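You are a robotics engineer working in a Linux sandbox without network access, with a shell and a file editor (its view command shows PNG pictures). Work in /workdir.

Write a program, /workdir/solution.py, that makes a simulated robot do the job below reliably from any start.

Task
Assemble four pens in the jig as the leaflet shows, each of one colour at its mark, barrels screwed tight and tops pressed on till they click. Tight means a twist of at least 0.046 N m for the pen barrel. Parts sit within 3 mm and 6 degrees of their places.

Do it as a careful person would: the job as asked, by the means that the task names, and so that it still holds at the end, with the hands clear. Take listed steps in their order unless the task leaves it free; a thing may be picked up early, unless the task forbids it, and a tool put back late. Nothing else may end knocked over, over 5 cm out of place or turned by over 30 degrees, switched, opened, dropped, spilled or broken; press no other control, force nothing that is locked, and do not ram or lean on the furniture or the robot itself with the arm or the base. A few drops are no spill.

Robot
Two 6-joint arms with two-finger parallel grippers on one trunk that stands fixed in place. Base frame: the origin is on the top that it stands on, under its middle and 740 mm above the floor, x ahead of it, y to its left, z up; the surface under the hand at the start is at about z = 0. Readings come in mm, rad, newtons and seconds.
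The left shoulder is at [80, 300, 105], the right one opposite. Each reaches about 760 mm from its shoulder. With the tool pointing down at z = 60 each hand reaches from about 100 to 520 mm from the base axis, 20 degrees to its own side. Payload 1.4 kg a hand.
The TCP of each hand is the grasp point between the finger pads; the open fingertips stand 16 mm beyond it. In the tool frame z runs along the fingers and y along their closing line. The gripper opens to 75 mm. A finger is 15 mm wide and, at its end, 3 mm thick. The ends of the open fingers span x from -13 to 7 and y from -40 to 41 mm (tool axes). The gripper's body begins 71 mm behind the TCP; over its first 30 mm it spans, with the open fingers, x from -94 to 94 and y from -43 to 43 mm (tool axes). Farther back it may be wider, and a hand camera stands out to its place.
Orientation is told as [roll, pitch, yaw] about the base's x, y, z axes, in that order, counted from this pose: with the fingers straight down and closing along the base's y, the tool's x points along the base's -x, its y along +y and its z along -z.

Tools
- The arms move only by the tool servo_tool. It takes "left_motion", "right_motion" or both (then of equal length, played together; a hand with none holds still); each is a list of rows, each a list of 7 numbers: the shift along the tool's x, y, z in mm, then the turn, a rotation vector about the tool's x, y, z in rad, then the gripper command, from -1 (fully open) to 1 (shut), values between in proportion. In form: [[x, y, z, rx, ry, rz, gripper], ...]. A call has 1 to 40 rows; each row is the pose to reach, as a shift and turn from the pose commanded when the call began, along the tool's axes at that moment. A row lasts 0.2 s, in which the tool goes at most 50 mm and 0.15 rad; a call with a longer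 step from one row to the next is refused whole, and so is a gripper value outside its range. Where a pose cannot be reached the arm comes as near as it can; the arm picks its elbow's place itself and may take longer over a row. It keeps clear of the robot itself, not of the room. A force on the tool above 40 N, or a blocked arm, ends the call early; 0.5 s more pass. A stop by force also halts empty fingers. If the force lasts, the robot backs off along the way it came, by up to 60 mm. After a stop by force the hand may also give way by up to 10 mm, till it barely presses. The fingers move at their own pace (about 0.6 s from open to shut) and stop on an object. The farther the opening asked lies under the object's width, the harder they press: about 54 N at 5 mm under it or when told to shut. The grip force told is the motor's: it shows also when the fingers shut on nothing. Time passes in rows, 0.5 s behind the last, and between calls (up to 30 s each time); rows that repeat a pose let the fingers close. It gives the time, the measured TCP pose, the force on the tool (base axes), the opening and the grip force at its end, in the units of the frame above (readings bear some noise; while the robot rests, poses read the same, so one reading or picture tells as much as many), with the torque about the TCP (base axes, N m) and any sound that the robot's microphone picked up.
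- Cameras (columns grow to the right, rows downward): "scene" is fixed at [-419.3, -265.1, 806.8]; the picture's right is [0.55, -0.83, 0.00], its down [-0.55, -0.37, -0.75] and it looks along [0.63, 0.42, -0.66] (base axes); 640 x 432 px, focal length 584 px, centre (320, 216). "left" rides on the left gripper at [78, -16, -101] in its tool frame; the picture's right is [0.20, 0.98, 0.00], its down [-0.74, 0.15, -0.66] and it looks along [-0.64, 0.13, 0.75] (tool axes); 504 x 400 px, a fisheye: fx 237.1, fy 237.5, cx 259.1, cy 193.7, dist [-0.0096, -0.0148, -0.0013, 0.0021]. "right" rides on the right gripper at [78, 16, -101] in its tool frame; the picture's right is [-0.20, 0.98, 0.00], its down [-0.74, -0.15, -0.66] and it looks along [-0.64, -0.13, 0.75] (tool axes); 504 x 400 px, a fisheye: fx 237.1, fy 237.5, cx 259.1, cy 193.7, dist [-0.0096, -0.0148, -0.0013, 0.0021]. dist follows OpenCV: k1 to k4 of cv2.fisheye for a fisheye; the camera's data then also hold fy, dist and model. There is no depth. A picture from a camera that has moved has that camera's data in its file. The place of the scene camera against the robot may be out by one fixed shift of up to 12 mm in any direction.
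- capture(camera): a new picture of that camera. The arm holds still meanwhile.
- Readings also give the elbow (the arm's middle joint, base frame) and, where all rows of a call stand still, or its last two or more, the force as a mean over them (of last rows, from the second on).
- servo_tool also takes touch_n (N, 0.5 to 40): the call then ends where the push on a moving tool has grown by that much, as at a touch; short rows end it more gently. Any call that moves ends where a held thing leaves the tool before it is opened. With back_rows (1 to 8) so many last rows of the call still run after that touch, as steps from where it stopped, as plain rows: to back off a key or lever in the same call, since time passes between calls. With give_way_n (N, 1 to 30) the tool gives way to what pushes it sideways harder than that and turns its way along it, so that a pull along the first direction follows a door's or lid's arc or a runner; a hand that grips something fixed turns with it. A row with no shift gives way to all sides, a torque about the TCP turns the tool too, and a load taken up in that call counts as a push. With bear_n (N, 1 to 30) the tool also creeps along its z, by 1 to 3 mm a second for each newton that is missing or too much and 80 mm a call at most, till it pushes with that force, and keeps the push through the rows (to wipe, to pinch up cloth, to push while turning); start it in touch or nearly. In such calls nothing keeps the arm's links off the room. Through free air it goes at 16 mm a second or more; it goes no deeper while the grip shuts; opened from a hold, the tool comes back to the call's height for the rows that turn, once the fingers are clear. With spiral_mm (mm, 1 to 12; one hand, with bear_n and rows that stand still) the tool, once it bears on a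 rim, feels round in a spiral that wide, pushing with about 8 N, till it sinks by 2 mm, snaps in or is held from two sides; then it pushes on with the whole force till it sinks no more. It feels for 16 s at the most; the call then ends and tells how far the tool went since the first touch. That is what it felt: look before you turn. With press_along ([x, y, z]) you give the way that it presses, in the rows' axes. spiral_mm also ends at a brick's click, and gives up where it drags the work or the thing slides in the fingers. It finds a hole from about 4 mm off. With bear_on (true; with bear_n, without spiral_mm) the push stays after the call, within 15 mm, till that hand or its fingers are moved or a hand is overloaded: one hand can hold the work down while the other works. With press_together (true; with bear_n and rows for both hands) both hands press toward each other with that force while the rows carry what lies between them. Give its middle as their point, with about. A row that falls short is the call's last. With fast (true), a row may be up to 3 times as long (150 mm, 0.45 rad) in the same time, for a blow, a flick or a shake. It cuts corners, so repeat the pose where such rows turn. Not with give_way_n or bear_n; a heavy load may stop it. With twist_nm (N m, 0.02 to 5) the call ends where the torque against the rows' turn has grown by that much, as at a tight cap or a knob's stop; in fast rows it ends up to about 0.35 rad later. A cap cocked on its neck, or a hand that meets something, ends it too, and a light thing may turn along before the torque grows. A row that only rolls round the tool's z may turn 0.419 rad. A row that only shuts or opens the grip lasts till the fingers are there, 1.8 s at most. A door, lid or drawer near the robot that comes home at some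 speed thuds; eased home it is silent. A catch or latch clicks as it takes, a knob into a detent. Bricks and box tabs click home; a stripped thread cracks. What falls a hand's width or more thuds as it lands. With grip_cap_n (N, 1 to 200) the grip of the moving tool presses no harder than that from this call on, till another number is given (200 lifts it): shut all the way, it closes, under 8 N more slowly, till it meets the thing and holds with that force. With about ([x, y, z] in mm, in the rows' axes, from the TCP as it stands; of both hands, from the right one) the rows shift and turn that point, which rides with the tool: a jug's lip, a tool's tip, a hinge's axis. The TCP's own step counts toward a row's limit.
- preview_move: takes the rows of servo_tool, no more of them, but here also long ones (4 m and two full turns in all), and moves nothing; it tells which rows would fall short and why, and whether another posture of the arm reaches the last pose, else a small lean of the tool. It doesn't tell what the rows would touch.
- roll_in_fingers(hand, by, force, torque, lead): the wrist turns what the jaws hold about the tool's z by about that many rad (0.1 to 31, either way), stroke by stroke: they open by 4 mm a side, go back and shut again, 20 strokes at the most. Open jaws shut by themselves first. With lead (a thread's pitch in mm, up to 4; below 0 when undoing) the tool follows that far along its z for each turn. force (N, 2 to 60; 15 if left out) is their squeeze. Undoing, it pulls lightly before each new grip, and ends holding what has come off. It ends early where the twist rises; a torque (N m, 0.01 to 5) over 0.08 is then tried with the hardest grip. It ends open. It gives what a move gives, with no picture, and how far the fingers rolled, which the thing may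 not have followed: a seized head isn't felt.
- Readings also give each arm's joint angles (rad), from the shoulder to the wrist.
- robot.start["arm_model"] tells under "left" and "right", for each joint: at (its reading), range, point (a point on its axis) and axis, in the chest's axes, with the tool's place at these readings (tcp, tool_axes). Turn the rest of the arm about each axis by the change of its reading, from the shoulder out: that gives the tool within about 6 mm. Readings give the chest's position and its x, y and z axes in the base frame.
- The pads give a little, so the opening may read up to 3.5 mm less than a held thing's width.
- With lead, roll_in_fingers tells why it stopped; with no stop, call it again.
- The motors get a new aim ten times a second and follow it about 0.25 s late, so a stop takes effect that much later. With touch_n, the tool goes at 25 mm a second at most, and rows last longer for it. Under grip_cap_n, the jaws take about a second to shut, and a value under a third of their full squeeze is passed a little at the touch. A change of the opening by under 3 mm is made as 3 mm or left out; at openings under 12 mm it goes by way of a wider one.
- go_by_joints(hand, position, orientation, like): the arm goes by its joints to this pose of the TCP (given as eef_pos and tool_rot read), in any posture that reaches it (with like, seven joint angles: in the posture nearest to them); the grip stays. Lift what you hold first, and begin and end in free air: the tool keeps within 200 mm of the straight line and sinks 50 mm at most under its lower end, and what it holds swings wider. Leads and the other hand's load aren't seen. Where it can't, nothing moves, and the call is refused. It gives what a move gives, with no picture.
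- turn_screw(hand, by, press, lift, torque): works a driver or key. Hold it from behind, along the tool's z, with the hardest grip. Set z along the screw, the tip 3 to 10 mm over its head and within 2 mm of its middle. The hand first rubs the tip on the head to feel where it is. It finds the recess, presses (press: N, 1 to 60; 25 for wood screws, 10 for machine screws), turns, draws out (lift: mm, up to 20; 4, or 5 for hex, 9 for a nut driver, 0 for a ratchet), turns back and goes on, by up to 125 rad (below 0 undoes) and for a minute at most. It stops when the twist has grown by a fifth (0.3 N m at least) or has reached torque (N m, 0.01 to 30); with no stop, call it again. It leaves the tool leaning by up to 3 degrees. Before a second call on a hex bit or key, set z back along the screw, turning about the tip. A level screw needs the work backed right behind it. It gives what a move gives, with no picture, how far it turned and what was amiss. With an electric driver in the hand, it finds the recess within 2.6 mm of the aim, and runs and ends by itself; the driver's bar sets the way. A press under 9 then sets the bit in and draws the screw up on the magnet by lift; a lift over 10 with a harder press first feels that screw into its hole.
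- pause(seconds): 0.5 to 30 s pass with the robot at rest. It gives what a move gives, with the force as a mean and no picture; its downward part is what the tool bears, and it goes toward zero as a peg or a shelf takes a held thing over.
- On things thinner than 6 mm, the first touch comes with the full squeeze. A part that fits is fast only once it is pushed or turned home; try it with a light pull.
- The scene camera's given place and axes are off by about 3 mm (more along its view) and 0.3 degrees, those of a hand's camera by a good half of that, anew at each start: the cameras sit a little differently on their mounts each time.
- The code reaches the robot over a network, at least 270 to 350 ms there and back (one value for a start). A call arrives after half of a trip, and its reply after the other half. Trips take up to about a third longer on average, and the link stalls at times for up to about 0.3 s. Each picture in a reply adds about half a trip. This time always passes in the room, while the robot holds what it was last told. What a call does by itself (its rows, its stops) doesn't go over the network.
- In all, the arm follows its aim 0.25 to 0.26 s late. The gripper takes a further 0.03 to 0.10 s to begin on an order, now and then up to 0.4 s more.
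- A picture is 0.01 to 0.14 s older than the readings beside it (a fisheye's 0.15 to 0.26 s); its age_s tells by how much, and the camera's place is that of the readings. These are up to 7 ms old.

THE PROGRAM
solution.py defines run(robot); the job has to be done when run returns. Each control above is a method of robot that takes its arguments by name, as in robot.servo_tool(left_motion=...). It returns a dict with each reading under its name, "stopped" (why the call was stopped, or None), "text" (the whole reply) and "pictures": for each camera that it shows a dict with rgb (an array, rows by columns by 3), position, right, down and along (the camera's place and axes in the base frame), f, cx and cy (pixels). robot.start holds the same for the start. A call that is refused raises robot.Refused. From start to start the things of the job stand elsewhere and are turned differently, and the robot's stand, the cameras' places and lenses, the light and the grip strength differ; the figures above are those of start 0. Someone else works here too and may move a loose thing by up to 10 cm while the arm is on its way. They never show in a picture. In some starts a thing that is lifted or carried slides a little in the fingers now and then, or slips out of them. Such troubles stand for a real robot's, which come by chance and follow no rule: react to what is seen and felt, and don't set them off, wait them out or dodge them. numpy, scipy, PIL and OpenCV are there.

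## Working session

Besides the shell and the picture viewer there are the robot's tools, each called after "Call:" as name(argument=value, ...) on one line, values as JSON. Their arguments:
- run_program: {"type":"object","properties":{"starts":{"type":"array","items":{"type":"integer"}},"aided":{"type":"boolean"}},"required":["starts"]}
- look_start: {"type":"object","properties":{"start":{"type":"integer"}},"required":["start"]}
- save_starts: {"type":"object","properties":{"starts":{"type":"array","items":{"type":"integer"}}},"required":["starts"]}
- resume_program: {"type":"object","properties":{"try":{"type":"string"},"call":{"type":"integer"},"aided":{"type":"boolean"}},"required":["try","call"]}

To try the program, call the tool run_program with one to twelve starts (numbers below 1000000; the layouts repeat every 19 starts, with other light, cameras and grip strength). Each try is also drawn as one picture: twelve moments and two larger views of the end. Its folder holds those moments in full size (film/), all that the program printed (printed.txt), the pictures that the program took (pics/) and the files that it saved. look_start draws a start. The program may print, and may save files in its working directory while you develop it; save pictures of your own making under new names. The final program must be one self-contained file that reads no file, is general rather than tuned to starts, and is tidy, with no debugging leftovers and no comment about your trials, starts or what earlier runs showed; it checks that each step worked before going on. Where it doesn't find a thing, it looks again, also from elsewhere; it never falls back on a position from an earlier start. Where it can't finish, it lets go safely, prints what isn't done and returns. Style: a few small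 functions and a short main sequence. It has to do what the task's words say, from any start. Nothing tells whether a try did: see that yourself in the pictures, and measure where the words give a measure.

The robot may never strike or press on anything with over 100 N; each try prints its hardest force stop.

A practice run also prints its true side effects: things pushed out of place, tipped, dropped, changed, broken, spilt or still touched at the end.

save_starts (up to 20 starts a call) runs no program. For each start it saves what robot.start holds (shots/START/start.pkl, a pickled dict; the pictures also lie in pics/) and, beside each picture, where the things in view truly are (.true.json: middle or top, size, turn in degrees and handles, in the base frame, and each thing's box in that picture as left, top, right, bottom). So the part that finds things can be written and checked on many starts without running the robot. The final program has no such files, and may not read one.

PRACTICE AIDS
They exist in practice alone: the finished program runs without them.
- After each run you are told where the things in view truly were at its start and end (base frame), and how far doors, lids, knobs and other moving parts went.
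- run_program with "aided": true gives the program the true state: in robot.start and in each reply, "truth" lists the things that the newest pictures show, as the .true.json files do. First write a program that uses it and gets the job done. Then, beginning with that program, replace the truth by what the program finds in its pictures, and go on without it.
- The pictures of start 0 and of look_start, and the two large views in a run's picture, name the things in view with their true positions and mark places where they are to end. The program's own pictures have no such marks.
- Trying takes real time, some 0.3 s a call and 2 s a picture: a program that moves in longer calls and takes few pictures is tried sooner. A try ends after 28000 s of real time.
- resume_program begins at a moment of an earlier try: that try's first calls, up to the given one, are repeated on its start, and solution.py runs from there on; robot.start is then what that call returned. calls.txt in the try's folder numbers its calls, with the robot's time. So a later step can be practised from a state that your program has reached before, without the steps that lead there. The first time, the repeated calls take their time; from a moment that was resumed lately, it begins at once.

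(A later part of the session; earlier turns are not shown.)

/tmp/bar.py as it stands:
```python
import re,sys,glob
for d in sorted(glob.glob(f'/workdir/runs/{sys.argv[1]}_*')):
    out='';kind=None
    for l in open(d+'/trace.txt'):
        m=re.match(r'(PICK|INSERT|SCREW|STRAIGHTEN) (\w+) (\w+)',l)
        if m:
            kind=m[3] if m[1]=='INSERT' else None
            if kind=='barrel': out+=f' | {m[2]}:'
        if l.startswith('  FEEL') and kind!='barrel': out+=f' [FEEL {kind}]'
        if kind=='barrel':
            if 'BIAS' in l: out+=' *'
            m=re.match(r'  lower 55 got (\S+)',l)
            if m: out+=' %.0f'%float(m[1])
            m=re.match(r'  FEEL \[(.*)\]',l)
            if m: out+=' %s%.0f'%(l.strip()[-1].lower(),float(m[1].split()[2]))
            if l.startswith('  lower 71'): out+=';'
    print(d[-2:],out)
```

```bash
cd /workdir/dev && cat src/5_job.py && cat bias.py && cat hook.py
```

```text
# ---------------------------------------------------------------- the job

# pinch, nose (the end that goes in first): heights on the part. width, squeeze: of the grasp.
# summit (of the pen so far), mouth (what the nose goes into), seat (the part's foot when in): heights over the table.
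# slack: the difference in height that tells in from out. symmetry: the turn after which the part fits again.
# headings: of the hand at the rack, turned inward; the best first.
Recipe = namedtuple("Recipe", "pinch nose width squeeze summit mouth seat slack symmetry headings")
RECIPES = {
    "grip": Recipe(42, 0, 12.5, 25, 34, 34, 4, 5, np.pi / 3, (0.6, 1.65, -0.45)),
    "refill": Recipe(86, 0, 4.7, 20, 64, 64, 18, 5, 0.01, (0.5, 0, 1, -0.3, -0.5)),
    "barrel": Recipe(59, 0, 12.8, 25, 116, 64, 59, 2.7, 0.01, (0.7, 1.2, 0.2, 1.7)),
    "top": Recipe(41.5, 22, 12.0, 50, 126, 126, 96.5, 3.5, 2 * np.pi, (1.22, 1.57, 1.92)),
}
HOVER = 14  # of a part's foot over its pen, on arrival
AJAR = 36  # the fingers' opening round a part
SCREWED_SEAT = 56
TIGHT = 0.055  # N m more than a free turn takes; the task asks for 0.046


def turned(pose, hold, heading, symmetry):
    """A part's pose, turned by whole symmetries till the hand that holds it points nearest to heading."""
    now = bearing(-(pose @ inv(hold))[:3, 0])
    return pose @ frame(turn=Z * symmetry * np.round(wrap(heading - now) / symmetry))


def on_axis(bench, colour, height):
    """An upright pose on a pen's axis, turned as the parts are to be. Only a refill's free end is a guide."""
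    socket = bench.socket(colour)
    guide = [socket, *(part.pose for part in bench.pens[colour] if part.kind != "refill" or height > 90)][-1]
    return upright(apply(guide, Z * (height - guide[2, 3])), bearing(socket[:, 1]))


def carrying(bench, arm, part, height, hold=None):
    """The tool's pose that puts the held part's nose on its pen's axis at some height."""
    recipe, place = RECIPES[part.kind], on_axis(bench, part.colour, height)
    hold = arm.hold if hold is None else hold
    return turned(place, hold, arm.heading(place), recipe.symmetry) @ frame(-Z * recipe.nose) @ inv(hold)


def plan_grasps(bench, part):
    """Arms, each with a pose on the part from which it reaches the pen too; the nearest and least leaning first."""
    recipe, start = RECIPES[part.kind], upright(part.point(0), bearing(part.pose[:, 0]))

    def choices(arm, heading):
        for tilt in np.arange(0.1, 0.85, 0.04):
            hold = PINCH @ inv(attitude(heading * (part.kind == "top"), tilt)) @ frame(-Z * recipe.pinch)
            grasp = turned(start, hold, heading, recipe.symmetry) @ inv(hold)
            end = carrying(bench, arm, part, recipe.summit + recipe.nose + HOVER, hold)
            cramp = max(0.09 - min(map(arm.margin, (grasp, frame(35 * Z) @ grasp, end))), 0)
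            if cramp < 0.05 and bench.has_room(grasp, AJAR, part):
                far = max(norm(pose[:2, 3] - arm.pivots[0, :2]) for pose in (grasp, end))
                yield tilt + far / 500 + 20 * cramp, frame(-apply(start, Z * recipe.pinch)) @ grasp
                if not cramp:
                    return

    plans = []
    for arm, (rank, inward) in itertools.product(bench.arms, enumerate(recipe.headings)):
        if start[1, 3] * arm.outward > -CROSSING:
            best = sorted(choices(arm, -arm.outward * inward), key=first)[:1]
            plans += [(cost + 0.15 * rank, arm, grasp) for cost, grasp in best]
    if not plans:
        raise Trouble("it is out of reach")
    return [plan[1:] for plan in sorted(plans, key=first)]


def approach(bench, arm, part, grasp, pinch):
    """Brings the open fingers round a part. grasp is the tool's pose about the point to pinch."""
    def goal():
        return frame(part.point(pinch)) @ grasp

    seated = part in bench.pens[part.colour]
    loose = [] if seated else [play_of([part], part.pose, (0.5, 0.5, 0), (0.01, 0.01, 0))]
    arm.opening = AJAR
    bench.go(arm, arm.raised(goal(), goal()[2, 3] + 35))
    for tries in range(9):
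        bench.look([arm, bench.other(arm)] if seated else [arm], part.colour, loose)
        if bench.support[part] < 5:
            raise Trouble("it is not where it was seen")
        if (abs(apply(inv(arm.pose), goal()[:3, 3])) < np.add((1.7, 0.4, 1.5), 0.1 * tries)).all():
            return
        arm.settle(arm.line(goal(), 12))
    raise Trouble("the hand does not come to rest at it")


def check_hold(arm, part):
    if abs(arm.width - RECIPES[part.kind].width) > 2:
        arm.held = None
        raise Trouble("it is not in the fingers")


def take(arm, part, force):
    arm.hold = inv(arm.pose) @ part.pose
    arm.hold[1, 3] -= apply(arm.hold, Z * RECIPES[part.kind].pinch)[1]
    arm.grip(0, force)
    check_hold(arm, part)


def let_go(arm):
    arm.grip(AJAR)
    arm.held = None
    arm.lift(30, 8)


def at_thread(bench, part):
    """Whether a barrel is down at its grip. Lifted far from there, it might take the grip along."""
    return part.kind == "barrel" and bench.at_pen(part) and part.point(0)[2] < RECIPES["barrel"].mouth + 15


def draw_out(bench, arm, part):
    """Lifts a held part straight out of its rack or its pen."""
    if not bench.at_pen(part):
        arm.lift(36, 6)
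    elif not at_thread(bench, part):
        arm.lift(RECIPES[part.kind].summit + HOVER - part.point(0)[2], 5)


def pick(bench, part, attempt):
    """Takes a part from its rack, or from a pen where it sits badly; returns the arm that holds it."""
    recipe, plans = RECIPES[part.kind], plan_grasps(bench, part)
    arm, grasp = plans[attempt % len(plans)]
    approach(bench, arm, part, grasp, recipe.pinch)
    take(arm, part, recipe.squeeze)
    arm.held = part
    draw_out(bench, arm, part)
    check_hold(arm, part)
    return arm


def nose(arm, part):
    return apply(arm.pose @ arm.hold, Z * RECIPES[part.kind].nose)


def line_up(bench, arm, part, mouth):
    """Hovers the held part's nose just over what it goes into, at that height."""
    def miss():
        return norm((nose(arm, part) - on_axis(bench, part.colour, mouth)[:3, 3])[:2])

    for tries in range(6):
        for _ in range(3):
            arm.settle(arm.line(carrying(bench, arm, part, mouth + 6), 8))
            if miss() < 1.1:
                break
        check_hold(arm, part)
        bench.look([arm, bench.other(arm)], part.colour)
        if miss() < 1.4 + 0.3 * tries:
            return
    raise Trouble("the hand does not come to rest over its pen")


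def lower(bench, arm, part, height, pace, **manner):
    """Moves the nose along the pen's axis toward a height; returns the height that it gets to."""
    arm.move(arm.line(carrying(bench, arm, part, height), pace), **manner)
    check_hold(arm, part)
    return nose(arm, part)[2]


def feel(bench, arm, part, height):
    """Rubs the nose round on the rim that it bears on, out and back in a spiral, so that it can drop in."""
    pose, steps = carrying(bench, arm, part, height) @ arm.hold, np.arange(61)
    shifts = np.interp(steps, (0, 36, 60), (0.3, 2.5, 0)) * np.exp(1j * steps * np.pi / 4)
    twists = 0.2 * np.sin(steps * np.pi / 10)
    arm.move(arm.through(frame((shift.real, shift.imag, 0)) @ pose @ frame(turn=Z * twist) @ inv(arm.hold)
                         for shift, twist in zip(shifts, twists)), shake=0.8)


def enter(bench, arm, part, mouth):
    """Eases the nose into what lies at a height, and tells whether it went in."""
    def sinks():
        return lower(bench, arm, part, mouth - 9, 1.5) < mouth - RECIPES[part.kind].slack

    line_up(bench, arm, part, mouth)
    if not sinks():
        feel(bench, arm, part, mouth - 3)
        return sinks()
    return True


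def lead_in(bench, arm, part):
    """Brings a barrel down over the refill, or a top's clip down beside the barrel."""
    recipe = RECIPES[part.kind]
    if part.kind == "barrel":
        if not enter(bench, arm, part, recipe.summit):
            raise Trouble("it does not go over the refill")
        lower(bench, arm, part, recipe.mouth + 14, 4)
    if part.kind == "top":
        aside = frame(2 * -part.pose[:3, 1] * (1, 1, 0))
        arm.settle(arm.line(aside @ carrying(bench, arm, part, recipe.mouth + recipe.nose + 6)))
        arm.move(arm.line(aside @ carrying(bench, arm, part, recipe.mouth + 8), 3))


def slide_home(bench, arm, part):
    """Slides a part down to its seat, jiggling it; a grip is twisted till its hexagon takes."""
    recipe = RECIPES[part.kind]
    bottom = recipe.seat + recipe.nose
    if recipe.mouth > bottom + 24:
        lower(bench, arm, part, bottom + 14, 4)
    lower(bench, arm, part, bottom - 4, 1.5, shake=0.6, rest=6)
    for angle in (0, 0.1, -0.1, 0.25, -0.25, 0.5, -0.5) if part.kind == "grip" else ():
        if nose(arm, part)[2] > bottom + 3:
            pose = carrying(bench, arm, part, bottom - 4) @ arm.hold @ frame(turn=Z * angle) @ inv(arm.hold)
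            arm.move(arm.line(pose, swing=0.03), shake=1, rest=10)
    return click(bench, arm, part) if part.kind == "top" else nose(arm, part)[2] < bottom + recipe.slack


def set_upright(bench, arm, top):
    """Brings a gripped top, and with it the pen, over the middle of the socket, which has some play."""
    socket = bench.socket(top.colour)
    goal = upright(apply(socket, Z * RECIPES["top"].seat), bearing(socket[:, 1])) @ inv(arm.hold)
    for _ in range(4):
        arm.settle(arm.line(goal))
        if norm((arm.pose - goal)[:2, 3]) < 0.7:
            return


def click(bench, arm, top):
    """Presses a top harder and harder till it is heard to snap in."""
    posture = arm.joints
    for force in (14, 22, 28, 34, 38):
        arm.press(posture, force)
        if "snap" in arm.heard:
            break
    arm.press(posture, 0)
    if "snap" in arm.heard:
        set_upright(bench, arm, top)
    return "snap" in arm.heard


def insert(bench, arm, part):
    recipe, far = RECIPES[part.kind], not at_thread(bench, part)
    if far:
        bench.go(arm, carrying(bench, arm, part, recipe.summit + recipe.nose + HOVER))
        check_hold(arm, part)
    bench.stand_by(bench.other(arm), on_axis(bench, part.colour, recipe.summit))
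    bench.look([arm, bench.other(arm)], part.colour)
    if far:
        lead_in(bench, arm, part)
    for _ in range(3):
        if enter(bench, arm, part, recipe.mouth) and slide_home(bench, arm, part):
            return let_go(arm)
        lower(bench, arm, part, recipe.mouth + 7, 3)
    raise Trouble("it does not go in")


def sits(bench, part):
    """Whether a part is seen to sit in its pen. One that stands too high is noted as loose there."""
    recipe, pen = RECIPES[part.kind], bench.pens[part.colour]
    if part not in pen and bench.at_pen(part) and not bench.holder(part):
        bench.seat(part, recipe.seat)
        bench.look(bench.by_distance(part.pose), part.colour)
        score, rise = max((match(bench.views, part, frame(rise * Z) @ part.pose, bench.bodies), rise)
                          for rise in range(0, 24, 2))
        snapped = any("snap" in arm.heard for arm in bench.arms)
        if not (snapped if part.kind == "top" else score > 0.3 and rise < recipe.slack):
            bench.unseat(part, rise)
    return part in pen


def add(bench, part, attempt):
    if not sits(bench, part):
        for arm in bench.arms:
            arm.heard = ""
        insert(bench, bench.holder(part) or pick(bench, part, attempt), part)
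        if not sits(bench, part):
            raise Trouble("it does not sit right")


def screw(bench, barrel, attempt):
    """Turns a barrel down in strokes, till the fingers slip on it at more than the twist that is asked.

    The first strokes tell what a free turn takes; if it may be tight already, they are made with open fingers."""
    socket, idle = bench.socket(barrel.colour), 4 * (attempt > 0)

    def grasp(roll, height):
        return frame(apply(socket, Z * height)) @ attitude(arm.heading(socket) + roll, tilt) @ inv(PINCH)

    for tilt, arm in itertools.product(np.arange(0, 0.4, 0.04), bench.by_distance(socket)):
        if arm.margin(grasp(0, 109)) > 0.07:
            break
    bench.park(bench.other(arm))
    approach(bench, arm, barrel, attitude(arm.heading(socket), tilt) @ inv(PINCH), 50)
    twists = []
    for stroke in range(-idle, 16):
        arm.roll(grasp(1.45, 109), 0.26, 32)
        twists.append(arm.roll(grasp(-1.45, 106), 0.2, 32 * (stroke < 0), np.interp(stroke, (6, 7, 12), (28, 38, 48))))
        tight = stroke >= 8 and np.mean(twists[-3:]) - np.median(twists[:5]) > TIGHT
        if tight:
            break
    arm.roll(grasp(0, 109), 0.26, AJAR)
    bench.seat(barrel, SCREWED_SEAT)
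    if not tight:
        raise Trouble("it does not get tight")


def cap(bench, top, attempt):
    """Fits a top, and takes it again if the pen is left leaning."""
    recipe = RECIPES["top"]

    def leans():
        place = apply(bench.socket(top.colour), Z * top.point(30)[2])
        return norm((top.point(30) - place)[:2]) > 1.4 + 0.15 * attempt

    add(bench, top, attempt)
    if leans():
        arm, grasp = plan_grasps(bench, top)[0]
        bench.stand_by(bench.other(arm), top.pose)
        approach(bench, arm, top, grasp, recipe.pinch)
        take(arm, top, 15)
        set_upright(bench, arm, top)
        let_go(arm)
        bench.look([arm, bench.other(arm)], top.colour)
        if leans():
            raise Trouble("its pen leans")


def back_off(bench):
    """After trouble, draws a held part out of its pen and lets go of anything else in the fingers."""
    for arm in bench.arms:
        if arm.held:
            arm.held.pose = arm.pose @ arm.hold
        if not arm.opening and (not arm.held or at_thread(bench, arm.held) or "snap" in arm.heard):
            let_go(arm)
        elif arm.held:
            draw_out(bench, arm, arm.held)


def put_back(bench, arm, place):
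    """Stands the held part in its rack again."""
    try:
        bench.go(arm, frame(40 * Z) @ place @ inv(arm.hold))
        for _ in range(2):
            bench.look([arm], arm.held.colour)
            arm.settle(arm.line(frame(36 * Z) @ place @ inv(arm.hold)))
        arm.move(arm.line(place @ inv(arm.hold), 1.5), shake=1, rest=8)
    finally:
        arm.held.pose = place
        let_go(arm)


def persist(step, bench, part):
    """Tries a step a few times and tells whether it worked."""
    place = part.pose
    for attempt in range(6):
        try:
            step(bench, part, attempt)
            return True
        except Trouble as trouble:
            print(f"{part}: {trouble}")
            with suppress(Trouble):
                back_off(bench)
    if bench.holder(part):
        with suppress(Trouble):
            put_back(bench, bench.holder(part), place)
    return False


def assemble(bench):
    """The leaflet's steps, each for all four pens. Returns the pens that got stuck, with the step."""
    stuck = {}
    for step, kind in (add, "grip"), (add, "refill"), (add, "barrel"), (screw, "barrel"), (cap, "top"):
        rack = bench.rows[kind][0].pose
        for colour in sorted(COLOURS, key=lambda colour: -norm((bench.socket(colour) - rack)[:2, 3])):
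            if colour not in stuck and not persist(step, bench, bench.part(kind, colour)):
                stuck[colour] = f"{'tightening' if step is screw else 'fitting'} its {kind}"
    return stuck


def run(robot):
    bench = Bench(robot)
    try:
        bench.survey()
        stuck = assemble(bench)
    except Trouble as trouble:
        stuck = dict.fromkeys(COLOURS, f"the start: {trouble}")
    for arm in bench.arms:
        arm.opening = OPEN
        with suppress(Trouble):
            bench.park(arm)
    for colour, step in stuck.items():
        print(f"Not done: the {colour} pen, from {step}")
    if not stuck:
        print("All four pens are assembled.")
# experiment: the first entry of each barrel is aimed 1.3 mm off
_on_axis, _enter, OFF, SEEN = on_axis, enter, [np.zeros(3)], {}
def on_axis(bench, colour, height): return frame(OFF[0]) @ _on_axis(bench, colour, height)
def enter(bench, arm, part, mouth):
    first_try = part.kind == 'barrel' and mouth < 100 and SEEN.setdefault(part.colour, 0) == 0
    if first_try:
        SEEN[part.colour] = 1; a = np.random.default_rng(len(CALLS)).uniform(0, 6.28); OFF[0] = 1.3 * np.array([np.cos(a), np.sin(a), 0]); print('  BIAS', OFF[0])
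    try: return _enter(bench, arm, part, mouth)
    finally: OFF[0] = np.zeros(3)
def feel(bench, arm, part, height):
    v = SEEN['n'] = (SEEN.get('n', len(CALLS)) + 1) % 3
    if v == 0:
        lower(bench, arm, part, height + 3, 1.5)
        arm.read(arm.robot.servo_tool(**{arm.side + '_motion': [[0, 0, 0, 0, 0, 0, 1]] * 3}, bear_n=8, spiral_mm=3, press_along=(arm.pose[:3, :3].T @ -Z).tolist()))
        print('  A text', [l for l in arm.reply['text'].splitlines() if 'eef' not in l and len(l) > 70][:3], arm.reply['stopped'])
        arm.resync()
    else:
        pose, steps = carrying(bench, arm, part, height - (3.5 if v == 1 else 2)) @ arm.hold, np.arange(61)
        shifts = np.interp(steps, (0, 36, 60), (0.3, 2.5, 0)) * np.exp(1j * steps * np.pi / 4)
        twists = 0.2 * np.sin(steps * np.pi / 10) * (v == 1)
        arm.move(arm.through(frame((shift.real, shift.imag, 0)) @ pose @ frame(turn=Z * twist) @ inv(arm.hold) for shift, twist in zip(shifts, twists)), shake=0.8 * (v == 1))
    print('  FEEL', nose(arm, part), 'ABC'[v])
import sys, pickle, copy, time, glob
np.set_printoptions(suppress=True, linewidth=200, precision=2)
LOG = []
_print = print
TRACE = open('trace.txt', 'w')
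BRIEF = []
def print(*a, **k):
    _print(*a, file=TRACE, flush=True)
    t = ' '.join(map(str, a))
    if not t.startswith((' ', 'PICK', 'INSERT', 'SCREW', 'STRAIGHTEN', 'TIMES')) or t.startswith('   STOP'): BRIEF.append(f"{BASE[0] + len(CALLS)}:{t[:110]}")
CALLS = []
BASE = [0]
TIMES = {}
T0 = time.time()
def snap(bench, tag, views=None):
    views = views or bench.views
    LOG.append(dict(tag=tag, time=bench.arms[0].reply.get('time'), call=BASE[0] + len(CALLS),
        views=[dict(picture=v.picture, pose=v.pose.copy(), hand=v.hand.pose.copy(), width=v.width if hasattr(v,'width') else 75, side=v.arm.side, joints=v.joints, truth=getattr(v,'truth',None)) for v in views],
        bodies=[(k, b.kind, b.colour, b.pose.copy()) for k, row in bench.rows.items() for b in row],
        pens={c: [p.kind for p in pen] for c, pen in bench.pens.items()}, wobbles={c: [(f.twists, f.amount.copy()) for f in fs] for c, fs in bench.wobbles.items()},
        arms=[dict({k: copy.deepcopy(v) for k, v in vars(a).items() if k not in ('robot', 'held', 'reply')}, held=str(a.held)) for a in bench.arms]))
def revive(robot, run, k):
    e = pickle.load(open(sorted(glob.glob(f'/workdir/runs/{run}*/log.pkl'))[-1], 'rb'))['log'][k]
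    b = Bench.__new__(Bench); b.rows = {}; BASE[0] = e['call']
    for row, kind, c, p in e['bodies']:
        b.rows.setdefault(row, []).append(Body(kind, c, FIXTURES[row] if kind == 'fixture' else SHAPES[kind], p))
    b.pens = {c: [b.part(kind, c) for kind in pen] for c, pen in e['pens'].items()}
    b.wobbles = {}
    for c, fs in e['wobbles'].items():
        b.wobbles[c] = [Freedom(m, f[0].T) for m, f in zip((b.pens[c], b.pens[c][-1:]), fs)]
        for w, f in zip(b.wobbles[c], fs): w.amount = f[1]
    b.arms = []
    for d in e['arms']:
        a = Arm.__new__(Arm); vars(a).update(d); a.robot = robot; a.reply = {}
        a.held = next((x for x in b.bodies if str(x) == d['held']), None); b.arms.append(a)
    return b
class Spy:
    def __init__(s, robot): s.r = robot; s.start = robot.start; s.Refused = robot.Refused; s.last = None; s.t = robot.start.get('time', 0)
    def __getattr__(s, name):
        def call(**kw):
            t = time.time()
            d = getattr(s.r, name)(**kw); s.last = d
            T = TIMES.setdefault(name, [0, 0., 0]); T[0] += 1; T[1] += time.time() - t; T[2] += len(kw.get('left_motion', kw.get('right_motion', [])))
            CALLS.append((name, kw, {k: v for k, v in d.items() if k != 'pictures'}))
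            if d.get('stopped'): print('   STOP', name, d['stopped'])
            extra = [l for l in d.get('text', '').split('\n') if any(w in l.lower() for w in ('sound', 'heard', 'short', 'slip', 'left the'))]
            if extra: print('   TEXT', BASE[0] + len(CALLS), extra)
            return d
        return call
_view = Arm.view
def view_(s):
    v = _view(s); v.width = s.width; v.truth = s.robot.last.get('truth'); return v
Arm.view = view_
_centre = Bench.centre
def centre_(s, views):
    _centre(s, views); snap(s, 'survey', views)
    for k, row in s.rows.items():
        print(' ', k, row[0].pose[:2, 3], np.degrees(bearing(row[0].pose[:, 0])).round(1), [b.colour for b in row[1:]],
              np.degrees([bearing(b.pose[:, 0]) for b in row[1:]]) % 60 if k == 'grip' else '')
    for v in views: print(' ', v.arm.side, 1000 * (v.arm.inverse(v.hand.pose, v.joints) - v.joints))
    for a in s.arms: print(' mount', (a.mount - a.nominal_mount)[:3, 3])
Bench.centre = centre_
def dump():
    print('TIMES', TIMES, 'total', time.time() - T0, 'cpu', time.process_time())
    _print('; '.join(BRIEF)[:600], '| real %.0f' % (time.time() - T0))
    pickle.dump(dict(log=LOG, calls=CALLS), open('log.pkl', 'wb'))

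STATE = dict(part=None, step='')
def truth_of(bench, part):
    T = [t for v in bench.views for t in (v.truth or []) if part.kind in t['name']]
    if T:
        t = min(T, key=lambda t: norm(np.array(t['centre']) - part.point({'grip': 30, 'refill': 49, 'barrel': 35, 'top': 27}[part.kind]) + (11, -2, 0)))
        return t['centre'], t['yaw'], t['tilt'], t['foot_top_z']
_look = Bench.look
def look_(s, arms, *a, **k):
    r = _look(s, arms, *a, **k); part = STATE['part']; snap(s, f"{STATE['step']} {part}"); arm = arms[0]
    msg = f"  look {len(LOG) - 1} call {LOG[-1]['call']} sup {s.support.get(part, 0):.0f}/{sum(s.support.values()):.0f}"
    if arm.held is part and part:
        rc = RECIPES[part.kind]; m = on_axis(s, part.colour, rc.mouth)[:3, 3]
        msg += f" miss {nose(arm, part) - m} lean {part.pose[:2, 2]} hold {apply(inv(PINCH) @ arm.hold, Z * rc.pinch)} {arm.hold[:2, 2]} pen {(m - s.socket(part.colour)[:3, 3])[:2]} foot {part.point(0)[2]:.1f}"
    elif part:
        msg += f" miss {apply(inv(arm.pose @ PINCH), part.point(RECIPES[part.kind].pinch))} foot {part.point(0)[2]:.1f} lean {part.pose[:2, 2]} off {(1000 * arm.offset).round()} sock {(part.point(40) - s.socket(part.colour)[:3, 3])[:2] if s.at_pen(part) else ''}"
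    if part and truth_of(s, part): msg += f" TRUE {truth_of(s, part)}"
    print(msg); return r
Bench.look = look_
def trace(name, before=None, after=None, owner=None):
    f = getattr(owner, name) if owner else globals()[name]
    def g(*a, **k):
        if before: before(*a, **k)
        r = f(*a, **k)
        if after: after(r, *a, **k)
        return r
    if owner: setattr(owner, name, g)
    else: globals()[name] = g
def begin(step):
    def f(bench, *a, **k):
        part = next((x for x in a if isinstance(x, Body)), None) or bench.pens[a[0]][2]
        STATE.update(part=part, step=step); print(f"{step.upper()} {part} call {BASE[0] + len(CALLS)} robot {CALLS[-1][2].get('time') if CALLS else 0} real {time.time() - T0:.0f}", flush=True)
    return f
for name in ('pick', 'insert', 'screw'): trace(name, begin(name))
trace('set_upright', lambda *a: print('  UPRIGHT'))
trace('feel', after=lambda r, bench, arm, part, *a: print('  FEEL', nose(arm, part)))
_match = match
def match(views, part, pose, bodies):
    r = _match(views, part, pose, bodies)
    if sys._getframe(2).f_code.co_name == 'sits': MATCH.append(r)
    if len(MATCH) == 12: print('  match', np.array(MATCH)); MATCH.clear()
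    return r
MATCH = []
trace('plan_grasps', after=lambda R, *a: print('  plan', [(r[0].side, int(np.degrees(np.arccos(-r[1][2, 2]))), int(np.degrees(bearing(-r[1][:3, 0])))) for r in R]))
trace('lower', after=lambda r, bench, arm, part, height, *a, **k: print(f"  lower {height} got {r:.1f} off {(nose(arm, part) - on_axis(bench, part.colour, height)[:3, 3])[:2]} F {arm.reply[arm.side + '_wrist_force']} w {arm.width}"))
trace('settle', after=lambda r, arm, *a, **k: print('    settle', (arm.pose - arm.aimed_pose)[:3, 3], 1000 * (arm.joints - arm.aim)), owner=Arm)
trace('roll', after=lambda r, arm, pose, swing, opening, *a: print('    roll', opening, a, round(r, 3), (arm.pose - arm.aimed_pose)[:3, 3], (1000 * (arm.joints - arm.aim)).round(), arm.width, arm.reply[arm.side + '_gripper_force']), owner=Arm)
trace('press', after=lambda r, arm, q, F: print('    press', F, arm.reply[arm.side + '_wrist_force'], (1000 * (arm.joints - q)).round(), arm.heard), owner=Arm)
trace('grip', after=lambda r, arm, *a: print('    grip', a, arm.width, arm.reply[arm.side + '_gripper_force']), owner=Arm)
def post_mortem(bench):
    part = STATE['part']
    r = bench.arms[0].robot
    for cam in ('scene', 'left', 'right'):
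        d = r.capture(camera=cam)
        cv2.imwrite(f'trouble_{BASE[0] + len(CALLS)}_{cam}.png', d['pictures'][cam]['rgb'][..., ::-1])
        print('  truth', cam, [(t['name'], t['centre'], t['yaw'], t['tilt']) for t in d.get('truth') or [] if part.kind in t['name']])
    snap(bench, f'trouble {part}')
trace('back_off', post_mortem)
_run = run
def run(robot):
    try: _run(Spy(robot))
    except Exception as e:
        import traceback; traceback.print_exc(file=TRACE); print('CRASH', repr(e))
    finally: dump()
```

```bash
cd /workdir/dev && cat src/4_bench.py && ls -d ../runs/020*
```

```text
# ---------------------------------------------------------------- finding things

# Where the left hand looks from (x, y, z, heading); the right one does so mirrored.
VIEWPOINTS = [(205, 105, 160, 0), (195, 200, 165, 0), (215, 320, 165, 0), (270, 170, 160, -0.6),
              (280, 80, 160, 0), (280, 260, 170, 0), (175, 120, 160, 0), (290, 350, 170, -0.2)]
ROOM = 230  # kept between the two hands
CROSSING = 240  # how far a hand may go over to the other one's side


def patches(view, colour):
    """The middles of a colour's patches."""
    _, _, stats, middles = cv2.connectedComponentsWithStats((view.labels == colour).astype(np.uint8))
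    return middles[1:][stats[1:, cv2.CC_STAT_AREA] >= 20]


def make_row(kind, pose, colours):
    """A rack or the jig, followed by the four things in it."""
    pitch, foot, _ = ROWS[kind]
    return [Body("fixture", "black", FIXTURES[kind], pose)] + [
        Body(kind, colour, SHAPES[kind], pose @ frame((pitch * (k - 1.5), 0, foot)))
        for k, colour in enumerate(colours)]


def row_guesses(view, kind):
    """Rows that a blue, a red and a green patch at the right spacing may belong to."""
    pitch, _, height = ROWS[kind]
    spots = [view.drop(patches(view, k), height)[:, :2] @ (1, 1j) for k in range(3)]
    for trio in itertools.product(*[s[(abs(s) < 650) & (s.real > 50)] for s in spots]):
        trio = np.array(trio)
        for slots in itertools.permutations(range(4), 3):
            places = pitch * (np.array(slots) - 1.5)
            spread = places - places.mean()
            direction = spread @ trio / (spread @ spread)
            middle = trio.mean() - direction * places.mean()
            forward = -direction.imag if kind == "mark" else direction.real
            if forward > 0 and abs(abs(direction) - 1) < 0.2 and abs(middle + direction * places - trio).max() < 6:
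                colours = [COLOURS[slots.index(k)] if k in slots else "black" for k in range(4)]
                yield make_row(kind, frame((middle.real, middle.imag, 0), Z * np.angle(direction)), colours)


def likeness(view, row):
    """How well a row, moved within the camera's doubt, matches the picture: 0 to 1."""
    freedom = play_of(row, row[0].pose, (3, 3, 10), (0.03, 0.05, 0.03))
    align([view], row[1:], row, freedom)
    support = fit([view], row[1:], row, [freedom], (4, 2))
    counts = np.bincount(view.features(row[1:], row, outline=True)[2], minlength=4)
    shares = [support[body] / max(count, 15) * view.overlap(body, row) for body, count in zip(row[1:], counts)]
    centre = row[0].pose[:3, 3]
    level = frame(centre - (centre - view.pose[:3, 3]) * centre[2] / (centre[2] - view.pose[2, 3]),
                  Z * bearing(row[0].pose[:, 0])) @ inv(row[0].pose)
    for body in row:
        body.pose = level @ body.pose
    return np.mean(shares) * (min(shares) > 0.08)


def sightings(view, kinds):
    """The rows that a view may show, each with its likeness."""
    guesses = [row for kind in kinds for row in row_guesses(view, kind)
               if norm((row[0].pose - view.pose)[:2, 3]) < 300]
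    return [(score, row) for row in guesses if (score := likeness(view, row)) > 0.2]


def best_rows(guesses):
    """The likeliest choice of one row of each kind, no two in the same place."""
    kinds, places, best = list(ROWS), [], {}
    for score, row in sorted(guesses, key=first, reverse=True):
        places.append(row[0].pose)
        place = next(k for k, pose in enumerate(places)
                     if (abs(apply(inv(pose), row[0].pose[:3, 3])[:2]) < (120, 36)).all())
        best.setdefault((kinds.index(row[1].kind), place), (score, row))
    scores = np.zeros((len(kinds), len(places)))
    for cell, (score, _) in best.items():
        scores[cell] = score
    return {kinds[cell[0]]: best[cell][1] for cell in zip(*linear_sum_assignment(-scores)) if cell in best}


def match(views, part, pose, bodies):
    """How well some views show a part at a pose: 0 to 1."""
    near = [body for body in bodies if body is not part and norm((body.pose - pose)[:2, 3]) < 130]
    return np.mean([view.overlap(Body(part.kind, part.colour, part.solids, pose), near) for view in views])


def find_hold(view, views, bodies):
    """Looks for a held part where it may have slid or tipped in the fingers; returns the play that it has there."""
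    part = view.arm.held
    slid = max(range(-12, 13, 3), key=lambda d: match(views, part, part.pose @ frame(d * Z), bodies) - abs(d) / 200)
    part.pose = part.pose @ frame(slid * Z)
    freedom = play_of([part], view.hand.pose @ PINCH, (1, 0.3, 1.5), (0.015, 0.05, 0.02))
    align(views, [part], bodies, freedom)
    return freedom


class Bench:
    """Both arms, and where everything is as far as the pictures have told."""

    def __init__(self, robot):
        self.arms = [Arm(robot, "left"), Arm(robot, "right")]
        self.rows = {}
        self.pens = {colour: [] for colour in COLOURS}
        self.wobbles = {colour: [] for colour in COLOURS}

    @property
    def bodies(self):
        return [body for row in self.rows.values() for body in row]

    @property
    def landmarks(self):
        held = [arm.held for arm in self.arms]
        return [body for body in self.bodies if body not in held]

    def part(self, kind, colour):
        return next(body for body in self.rows[kind][1:] if body.colour == colour)

    def socket(self, colour):
        """The pose of the socket behind a colour's mark, at the height of the table."""
        return self.part("mark", colour).pose @ frame((0, 28.8, -ROWS["mark"][1]))

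    def other(self, arm):
        return self.arms[arm is self.arms[0]]

    def holder(self, part):
        return next((arm for arm in self.arms if arm.held is part), None)

    def at_pen(self, part):
        return norm((part.pose - self.socket(part.colour))[:2, 3]) < 15

    def by_distance(self, pose):
        return sorted(self.arms, key=lambda arm: norm(pose[:2, 3] - arm.pivots[0, :2]))

    def clearance(self, arm):
        """The height at which a hand, with what it holds, passes over everything."""
        tops = [apply(body.pose, solid.points)[:, 2].max() for body in self.landmarks for solid in body.solids]
        return max(tops, default=120) + 20 + (norm(arm.hold[:3, 3]) if arm.held else 18)

    def has_room(self, pose, opening, part):
        """Whether a hand at a pose is clear of the fixtures, and well clear of all parts but one."""
        hand = Body("hand", "black", hand_shape(opening), pose)
        return all(hand.gap(body) > 4 * (body.kind != "fixture") for body in self.landmarks if body is not part)

    def stand_by(self, arm, pose):
        """Sets a hand beside a place, out of the other's way, with its camera on that place."""
        x, y, z = pose[:3, 3]
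        spot = np.array([min(x + 20, 300), y + ROOM * arm.outward, np.clip(z + 50, self.clearance(arm), 190)])
        if norm(spot - arm.aimed_pose[:3, 3]) > 15:
            arm.travel(frame(spot) @ attitude(-0.55 * arm.outward, 0.35), self.clearance(arm))

    def park(self, arm):
        arm.travel(frame((240, 280 * arm.outward, 190)) @ attitude(0, 0.3), self.clearance(arm))

    def go(self, arm, pose):
        """Takes a hand over everything to a pose; the other one makes room first."""
        other = self.other(arm)
        if (other.aimed_pose[1, 3] - pose[1, 3]) * other.outward < ROOM - 15:
            self.stand_by(other, frame((280, *pose[1:3, 3])))
        arm.travel(pose, self.clearance(arm))

    def survey(self):
        """Finds the jig and the racks, looking from more places while any is missing."""
        views = []
        for number, (x, y, z, heading) in enumerate(VIEWPOINTS):
            for arm in self.arms:
                self.go(arm, frame((x, y * arm.outward, z)) @ attitude(heading * arm.outward, 0.2))
                views.append(arm.view())
                arm.calibrate([view for view in views if view.arm is arm])
            if number >= 2 and self.chart(views):
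                self.find_hexagons(views)
                return self.centre(views)
        raise Trouble("could not find the jig and all four racks")

    def chart(self, views):
        """Ties the views together by the rows that they share, adding each row as it comes up."""
        rough = best_rows([guess for view in views for guess in sightings(view, ROWS)])
        self.rows = {}
        for number, view in enumerate(views * 2):
            view.hand.pose = view.arm.forward(view.joints + view.arm.offset)[0]
            view.pose = view.hand.pose @ view.arm.mount
            if self.rows:
                align([view], self.bodies, self.bodies, view.arm.looseness(view))
                fit([view], self.bodies, self.bodies, [view.arm.looseness(view)])
            guesses = [(score, row) for score, row in sightings(view, [kind for kind in rough if kind not in self.rows])
                       if norm((row[0].pose - rough[row[1].kind][0].pose)[:2, 3]) < 40]
            self.rows.update(best_rows(guesses))
            if self.rows:
                self.adjust(views[:number + 1])
                view.arm.learn(view)
                view.arm.doubt = 0.02
        return len(self.rows) == len(ROWS) and sorted(self.borne_out(row, views) for row in self.rows.values())[1] > 0.5

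    def borne_out(self, row, views):
        """How well the best view shows a row as it is charted; the thin refills never show well."""
        return max(np.mean([match([view], part, part.pose, self.bodies) for part in row[1:]]) for view in views)

    def adjust(self, views):
        rows = [play_of(row, row[0].pose, (10, 10, 0), (0, 0, 0.05)) for row in self.rows.values()]
        leans = [play_of([part], part.pose, (0.3, 0.3, 0), (0.02, 0.02, 0)) for part in self.rows.get("refill", [])[1:]]
        fit(views, self.bodies, self.bodies, [v.arm.looseness(v) for v in views] + rows + leans, (7, 5, 3, 2))

    def find_hexagons(self, views):
        """How each grip is turned shows in its width from different sides."""
        for grip in self.rows.get("grip", [])[1:]:
            start, results = grip.pose, []
            for angle in np.radians(np.arange(0, 60, 12)):
                grip.pose = start @ frame(turn=Z * angle)
                freedom = play_of([grip], grip.pose, (0.3, 0.3, 0), (0, 0, 0.2))
                results.append((fit(views, [grip], self.bodies, [freedom], (2, 2))[grip], grip.pose))
            grip.pose = max(results, key=first)[1]

    def centre(self, views):
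        """Shifts the whole map to where each arm's joint offsets come out most alike in all views."""
        def shift(x):
            return frame((x[0], x[1], 0), Z * x[2] / 300)

        def misfit(x):
            offsets = [np.array([arm.inverse(shift(x) @ v.hand.pose, v.joints) - v.joints
                                 for v in views if v.arm is arm]) for arm in self.arms]
            return np.concatenate([(o - 0.9 * o.mean(0)).ravel() for o in offsets])

        best = shift(least_squares(misfit, np.ones(3), diff_step=0.01).x)
        for thing in self.bodies + views + [view.hand for view in views]:
            thing.pose = best @ thing.pose
        for view in views:
            view.arm.learn(view)
            view.arm.doubt = 0.012

    def seat(self, part, height):
        """Notes that a part is in its pen, which has some play in its socket, as the part has in the pen."""
        pen, socket = self.pens[part.colour], self.socket(part.colour)
        base = pen[0].pose if pen else socket
        part.pose = base @ upright(Z * (height - base[2, 3]), bearing((inv(base) @ part.pose)[:, 0]))
        if part not in pen:
            pen.append(part)
        if len(pen) == 1:
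            self.wobbles[part.colour] = [play_of(pen, socket @ frame(20 * Z), (0.3, 0.3, 0), (0.025, 0.025, 0))]
        else:
            lean = 0.025 if part.kind == "refill" else 0.012
            self.wobbles[part.colour][1:] = [play_of([part], part.pose, (0.2, 0.2, 0), (lean, lean, 0))]

    def unseat(self, part, rise):
        self.pens[part.colour].remove(part)
        del self.wobbles[part.colour][-1]
        part.pose = frame(rise * Z) @ part.pose

    def look(self, arms, colour, loose=()):
        """Takes a picture with each arm; updates the arms, what they hold, the pens and the loose freedoms."""
        views = [arm.view() for arm in arms]
        bodies = self.bodies + [view.hand for view in views]
        holders = [view for view in views if view.arm.held]
        for view in holders:
            view.arm.held.pose = view.hand.pose @ view.arm.hold
        freedoms = [view.arm.looseness(view) for view in views]
        for view, freedom in zip(views, freedoms):
            align([view], self.landmarks, bodies, freedom)
        if len(self.pens[colour]) > 1:
            for wobble in self.wobbles[colour]:
                align(views, self.pens[colour], bodies, wobble)
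        for view in holders:
            freedoms.append(find_hold(view, views, bodies))
        self.support = fit(views, self.bodies, bodies, [*freedoms, *sum(self.wobbles.values(), []), *loose])
        for view in views:
            view.arm.learn(view)
        for view in holders:
            view.arm.hold = inv(view.hand.pose) @ view.arm.held.pose
        self.views = views


../runs/020_start25
../runs/020_start27
../runs/020_start28
../runs/020_start45
../runs/020_start60
../runs/020_start62
../runs/020_start63
../runs/020_start66
../runs/020_start67
../runs/020_start69
../runs/020_start70
../runs/020_start71
```

```bash
cd /workdir/dev && python3 /tmp/bar.py 020; for s in 27 45 71; do echo == $s; grep -n -m1 -B14 -A3 "steps farther" ../runs/020_start$s/trace.txt | cut -c1-300; done
```

```text
25  | blue: * 64 a63 61 60 | blue: 64 b64 64; 64 c64 64; 64 a59 58 58 | red: * 64 b60 60 60 | green: * 64 c64 64; 64 a59 58 58 | black: * 63 b59 59 59 [FEEL top]
27  | blue: * 64 a63 59 55
28  [FEEL refill] | blue: * 64 b64 64; 64 c61 59 59 | red: * 64 a58 57 57 | green: * 64 b60 60 60 | black: * 59 60
45  | blue: * 64 a59 57 57
60  | blue: * 64 b60 60 60 | red: * 64 c60 60 59 | green: * 64 a64 62; 60 60 | black: * 64 b60 59 59 [FEEL top] [FEEL top]
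62  | blue: * 64 c61 60 60 | red: * 59 60 | green: * 63 a61 60 60 | green: 64 b64 64; 64 c64 59 59 | black: * 64 a61 60 60 | black: 63 b59 59 59
63  | blue: * 64 c60 60 60 | red: * 64 a59 59 59 | green: * 64 b64 64; 59 59 | black: * 61 59
66  | blue: * 64 c65 64; 64 a58 57 57 | red: * 64 b60 59 60 | green: * 60 60 | black: * 60 59
67  | blue: * 60 60 | red: * 64 a59 59 58 | green: * 64 b60 59 60 | black: * 64 c64 64; 64 a58 58 58
69  | blue: * 63 a59 59 59 | red: * 59 60 | green: * 64 b64 64; 64 c60 59 59 | black: * 64 a62 60 61 | black: 64 b59 59 59
70  | blue: * 63 b63 63; 59 59 | red: * 64 c64 64; 59 60 | green: * 63 a58 58 58 | black: * 63 b64 64; 64 c64 63; 63 a58 57 57
71  | blue: * 64 a58 55 55
== 27
188-  lower 55 got 64.1 off [0.7  0.51] F [-1.1, -1.7, 2.0] w 13.0
189-  lower 64 got 69.2 off [0.53 0.47] F [-2.5, -5.8, -3.0] w 13.0
190-  A text [] None
191-  FEEL [299.8   59.66  62.66] A
192-  lower 55 got 58.8 off [ 6.88 11.88] F [1.1, 1.0, 11.0] w 13.0
193-  lower 55 got 54.9 off [3.62 5.78] F [-2.1, -2.1, 8.8] w 13.0
194-    grip (36,) 35.9 0.0
195-  look 59 call 280 sup 165/1109 miss [ -88.19 -197.97   76.59] foot 59.0 lean [0.02 0.03] off [ 13.  15. -27. -29. -15. -27.] sock [2.26 1.71] TRUE ([281.0, 57.0, 94.0], -73.0, 3, [59.0, 130.0])
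196-  match [0.86 0.85 0.8  0.76 0.72 0.69 0.65 0.61 0.58 0.55 0.52 0.5 ]
197-PICK red barrel call 280 robot None real 876
198-  plan [('right', 14, 39), ('right', 14, 68), ('right', 14, 11), ('right', 14, 97), ('left', 37, -40), ('left', 35, -68), ('left', 40, -97)]
199-  look 60 call 284 sup 60/874 miss [-33.68   7.1   35.5 ] foot 3.0 lean [-0.  0.] off [ -7.   0.   2.  -3.  25. -39.] sock  TRUE ([305.0, -210.0, 38.0], -90.0, 0, [3.0, 73.0])
200-    settle [-25.33 -37.93   0.07] [-27.54   7.61  -1.4  147.65 120.34 -42.44]
201-  look 61 call 286 sup 34/839 miss [-44.9   14.14   2.26] foot 3.0 lean [ 0. -0.] off [-11.   3.  -1.  -2.  24. -41.] sock  TRUE ([305.0, -210.0, 38.0], -90.0, 0, [3.0, 73.0])
202:red barrel: row 1 steps farther than a row can; nothing moved
203-  truth scene [('pen barrel', [281.0, 57.0, 94.0], -73.0, 3), ('pen barrel', [305.0, -210.0, 38.0], -90.0, 0), ('pen barrel', [355.0, -210.0, 38.0], -90.0, 0), ('pen barrel', [255.0, -210.0, 38.0], -90.0, 0)]
204-  truth left [('pen barrel', [281.0, 57.0, 94.0], -73.0, 3), ('pen barrel', [305.0, -210.0, 38.0], -90.0, 0), ('pen barrel', [355.0, -210.0, 38.0], -90.0, 0), ('pen barrel', [255.0, -210.0, 38.0], -90.0, 0)]
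205-  truth right [('pen barrel', [281.0, 57.0, 94.0], -73.0, 3), ('pen barrel', [305.0, -210.0, 38.0], -90.0, 0), ('pen barrel', [355.0, -210.0, 38.0], -90.0, 0), ('pen barrel', [255.0, -210.0, 38.0], -90.0, 0)]
== 45
205-  lower 55 got 64.4 off [1.75 1.12] F [0.8, 0.6, 3.9] w 12.4
206-  lower 64 got 67.2 off [1.84 0.33] F [-2.6, -5.8, -3.6] w 12.4
207-  A text [] None
208-  FEEL [242.44 112.84  58.75] A
209-  lower 55 got 57.2 off [ 4.81 10.24] F [2.7, 4.4, 9.6] w 12.4
210-  lower 55 got 57.2 off [5.13 8.96] F [1.9, 3.2, 9.3] w 12.4
211-    grip (36,) 36.5 0.1
212-  look 65 call 304 sup 159/1086 miss [ -81.05 -204.32   76.13] foot 59.0 lean [0.01 0.02] off [-13.  -6.  -1. -21.  -6.   4.] sock [0.86 0.74] TRUE ([231.0, 105.0, 94.0], -68.0, 1, [59.0, 129.0])
213-  match [0.87 0.86 0.81 0.77 0.73 0.69 0.65 0.62 0.58 0.56 0.54 0.52]
214-PICK red barrel call 304 robot None real 880
215-  plan [('right', 17, 40), ('right', 17, 69), ('right', 17, 11), ('left', 24, -39), ('left', 21, -68), ('right', 17, 97), ('left', 30, -11), ('left', 24, -97)]
216-  look 66 call 308 sup 57/815 miss [-20.49   9.19  38.79] foot 3.0 lean [ 0. -0.] off [ -6.   5. -11. -21.  -6. -19.] sock  TRUE ([255.0, -160.0, 38.0], -90.0, 0, [3.0, 73.0])
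217-    settle [-13.85 -29.17   1.42] [-13.37   6.68 -16.17 132.6   71.24 -35.11]
218-  look 67 call 310 sup 33/766 miss [-30.21  14.65   5.2 ] foot 3.0 lean [ 0. -0.] off [-11.   6. -10. -23.  -5. -22.] sock  TRUE ([255.0, -160.0, 38.0], -90.0, 0, [3.0, 73.0])
219:red barrel: row 1 steps farther than a row can; nothing moved
220-  truth scene [('pen barrel', [231.0, 105.0, 94.0], -68.0, 1), ('pen barrel', [255.0, -160.0, 38.0], -90.0, 0), ('pen barrel', [305.0, -160.0, 38.0], -90.0, 0), ('pen barrel', [205.0, -160.0, 38.0], -90.0, 0)]
221-  truth left [('pen barrel', [231.0, 105.0, 94.0], -68.0, 1), ('pen barrel', [255.0, -160.0, 38.0], -90.0, 0), ('pen barrel', [305.0, -160.0, 38.0], -90.0, 0), ('pen barrel', [205.0, -160.0, 38.0], -90.0, 0)]
222-  truth right [('pen barrel', [231.0, 105.0, 94.0], -68.0, 1), ('pen barrel', [255.0, -160.0, 38.0], -90.0, 0), ('pen barrel', [305.0, -160.0, 38.0], -90.0, 0), ('pen barrel', [205.0, -160.0, 38.0], -90.0, 0)]
== 71
200-  lower 55 got 64.1 off [0.28 1.41] F [0.4, -1.6, 3.2] w 12.6
201-  lower 64 got 70.9 off [0.26 1.86] F [-1.2, -2.4, -0.8] w 12.6
202-  A text [] None
203-  FEEL [244.78 125.25  57.67] A
204-  lower 55 got 55.2 off [4.34 9.62] F [0.2, 0.2, 11.4] w 12.8
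205-  lower 55 got 55.2 off [ 4.21 10.24] F [-1.3, -2.8, 9.1] w 12.8
206-    grip (36,) 35.7 0.0
207-  look 61 call 289 sup 143/1019 miss [ -82.94 -208.18   75.36] foot 59.0 lean [ 0.   -0.04] off [-15.   8. -12.  -7.  22. -28.] sock [ 0.59 -3.22] TRUE ([230.0, 102.0, 94.0], -65.0, 2, [59.0, 129.0])
208-  match [0.86 0.86 0.81 0.77 0.72 0.69 0.65 0.61 0.59 0.56 0.54 0.51]
209-PICK red barrel call 289 robot None real 848
210-  plan [('right', 17, 39), ('right', 17, 68), ('left', 21, -40), ('right', 17, 11), ('left', 21, -68), ('right', 17, 97), ('left', 28, -11), ('left', 24, -97)]
211-  look 62 call 293 sup 46/865 miss [-26.27  11.08  33.52] foot 3.0 lean [ 0. -0.] off [  4.   4.  -7. -29.   9.  27.] sock  TRUE ([255.0, -160.0, 38.0], -90.0, 0, [3.0, 73.0])
212-    settle [-17.74 -36.45  -4.55] [-14.41  21.42  -1.99 143.04  93.69 -28.57]
213-  look 63 call 295 sup 33/809 miss [-38.39  18.35  -1.68] foot 3.0 lean [ 0. -0.] off [ -3.   6.  -8. -31.   9.  24.] sock  TRUE ([255.0, -160.0, 38.0], -90.0, 0, [3.0, 73.0])
214:red barrel: row 1 steps farther than a row can; nothing moved
215-  truth scene [('pen barrel', [230.0, 102.0, 94.0], -65.0, 2), ('pen barrel', [255.0, -160.0, 38.0], -90.0, 0), ('pen barrel', [305.0, -160.0, 38.0], -90.0, 0), ('pen barrel', [205.0, -160.0, 38.0], -90.0, 0)]
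216-  truth left [('pen barrel', [230.0, 102.0, 94.0], -65.0, 2), ('pen barrel', [255.0, -160.0, 38.0], -90.0, 0), ('pen barrel', [305.0, -160.0, 38.0], -90.0, 0), ('pen barrel', [205.0, -160.0, 38.0], -90.0, 0)]
217-  truth right [('pen barrel', [230.0, 102.0, 94.0], -65.0, 2), ('pen barrel', [255.0, -160.0, 38.0], -90.0, 0), ('pen barrel', [305.0, -160.0, 38.0], -90.0, 0), ('pen barrel', [205.0, -160.0, 38.0], -90.0, 0)]
```

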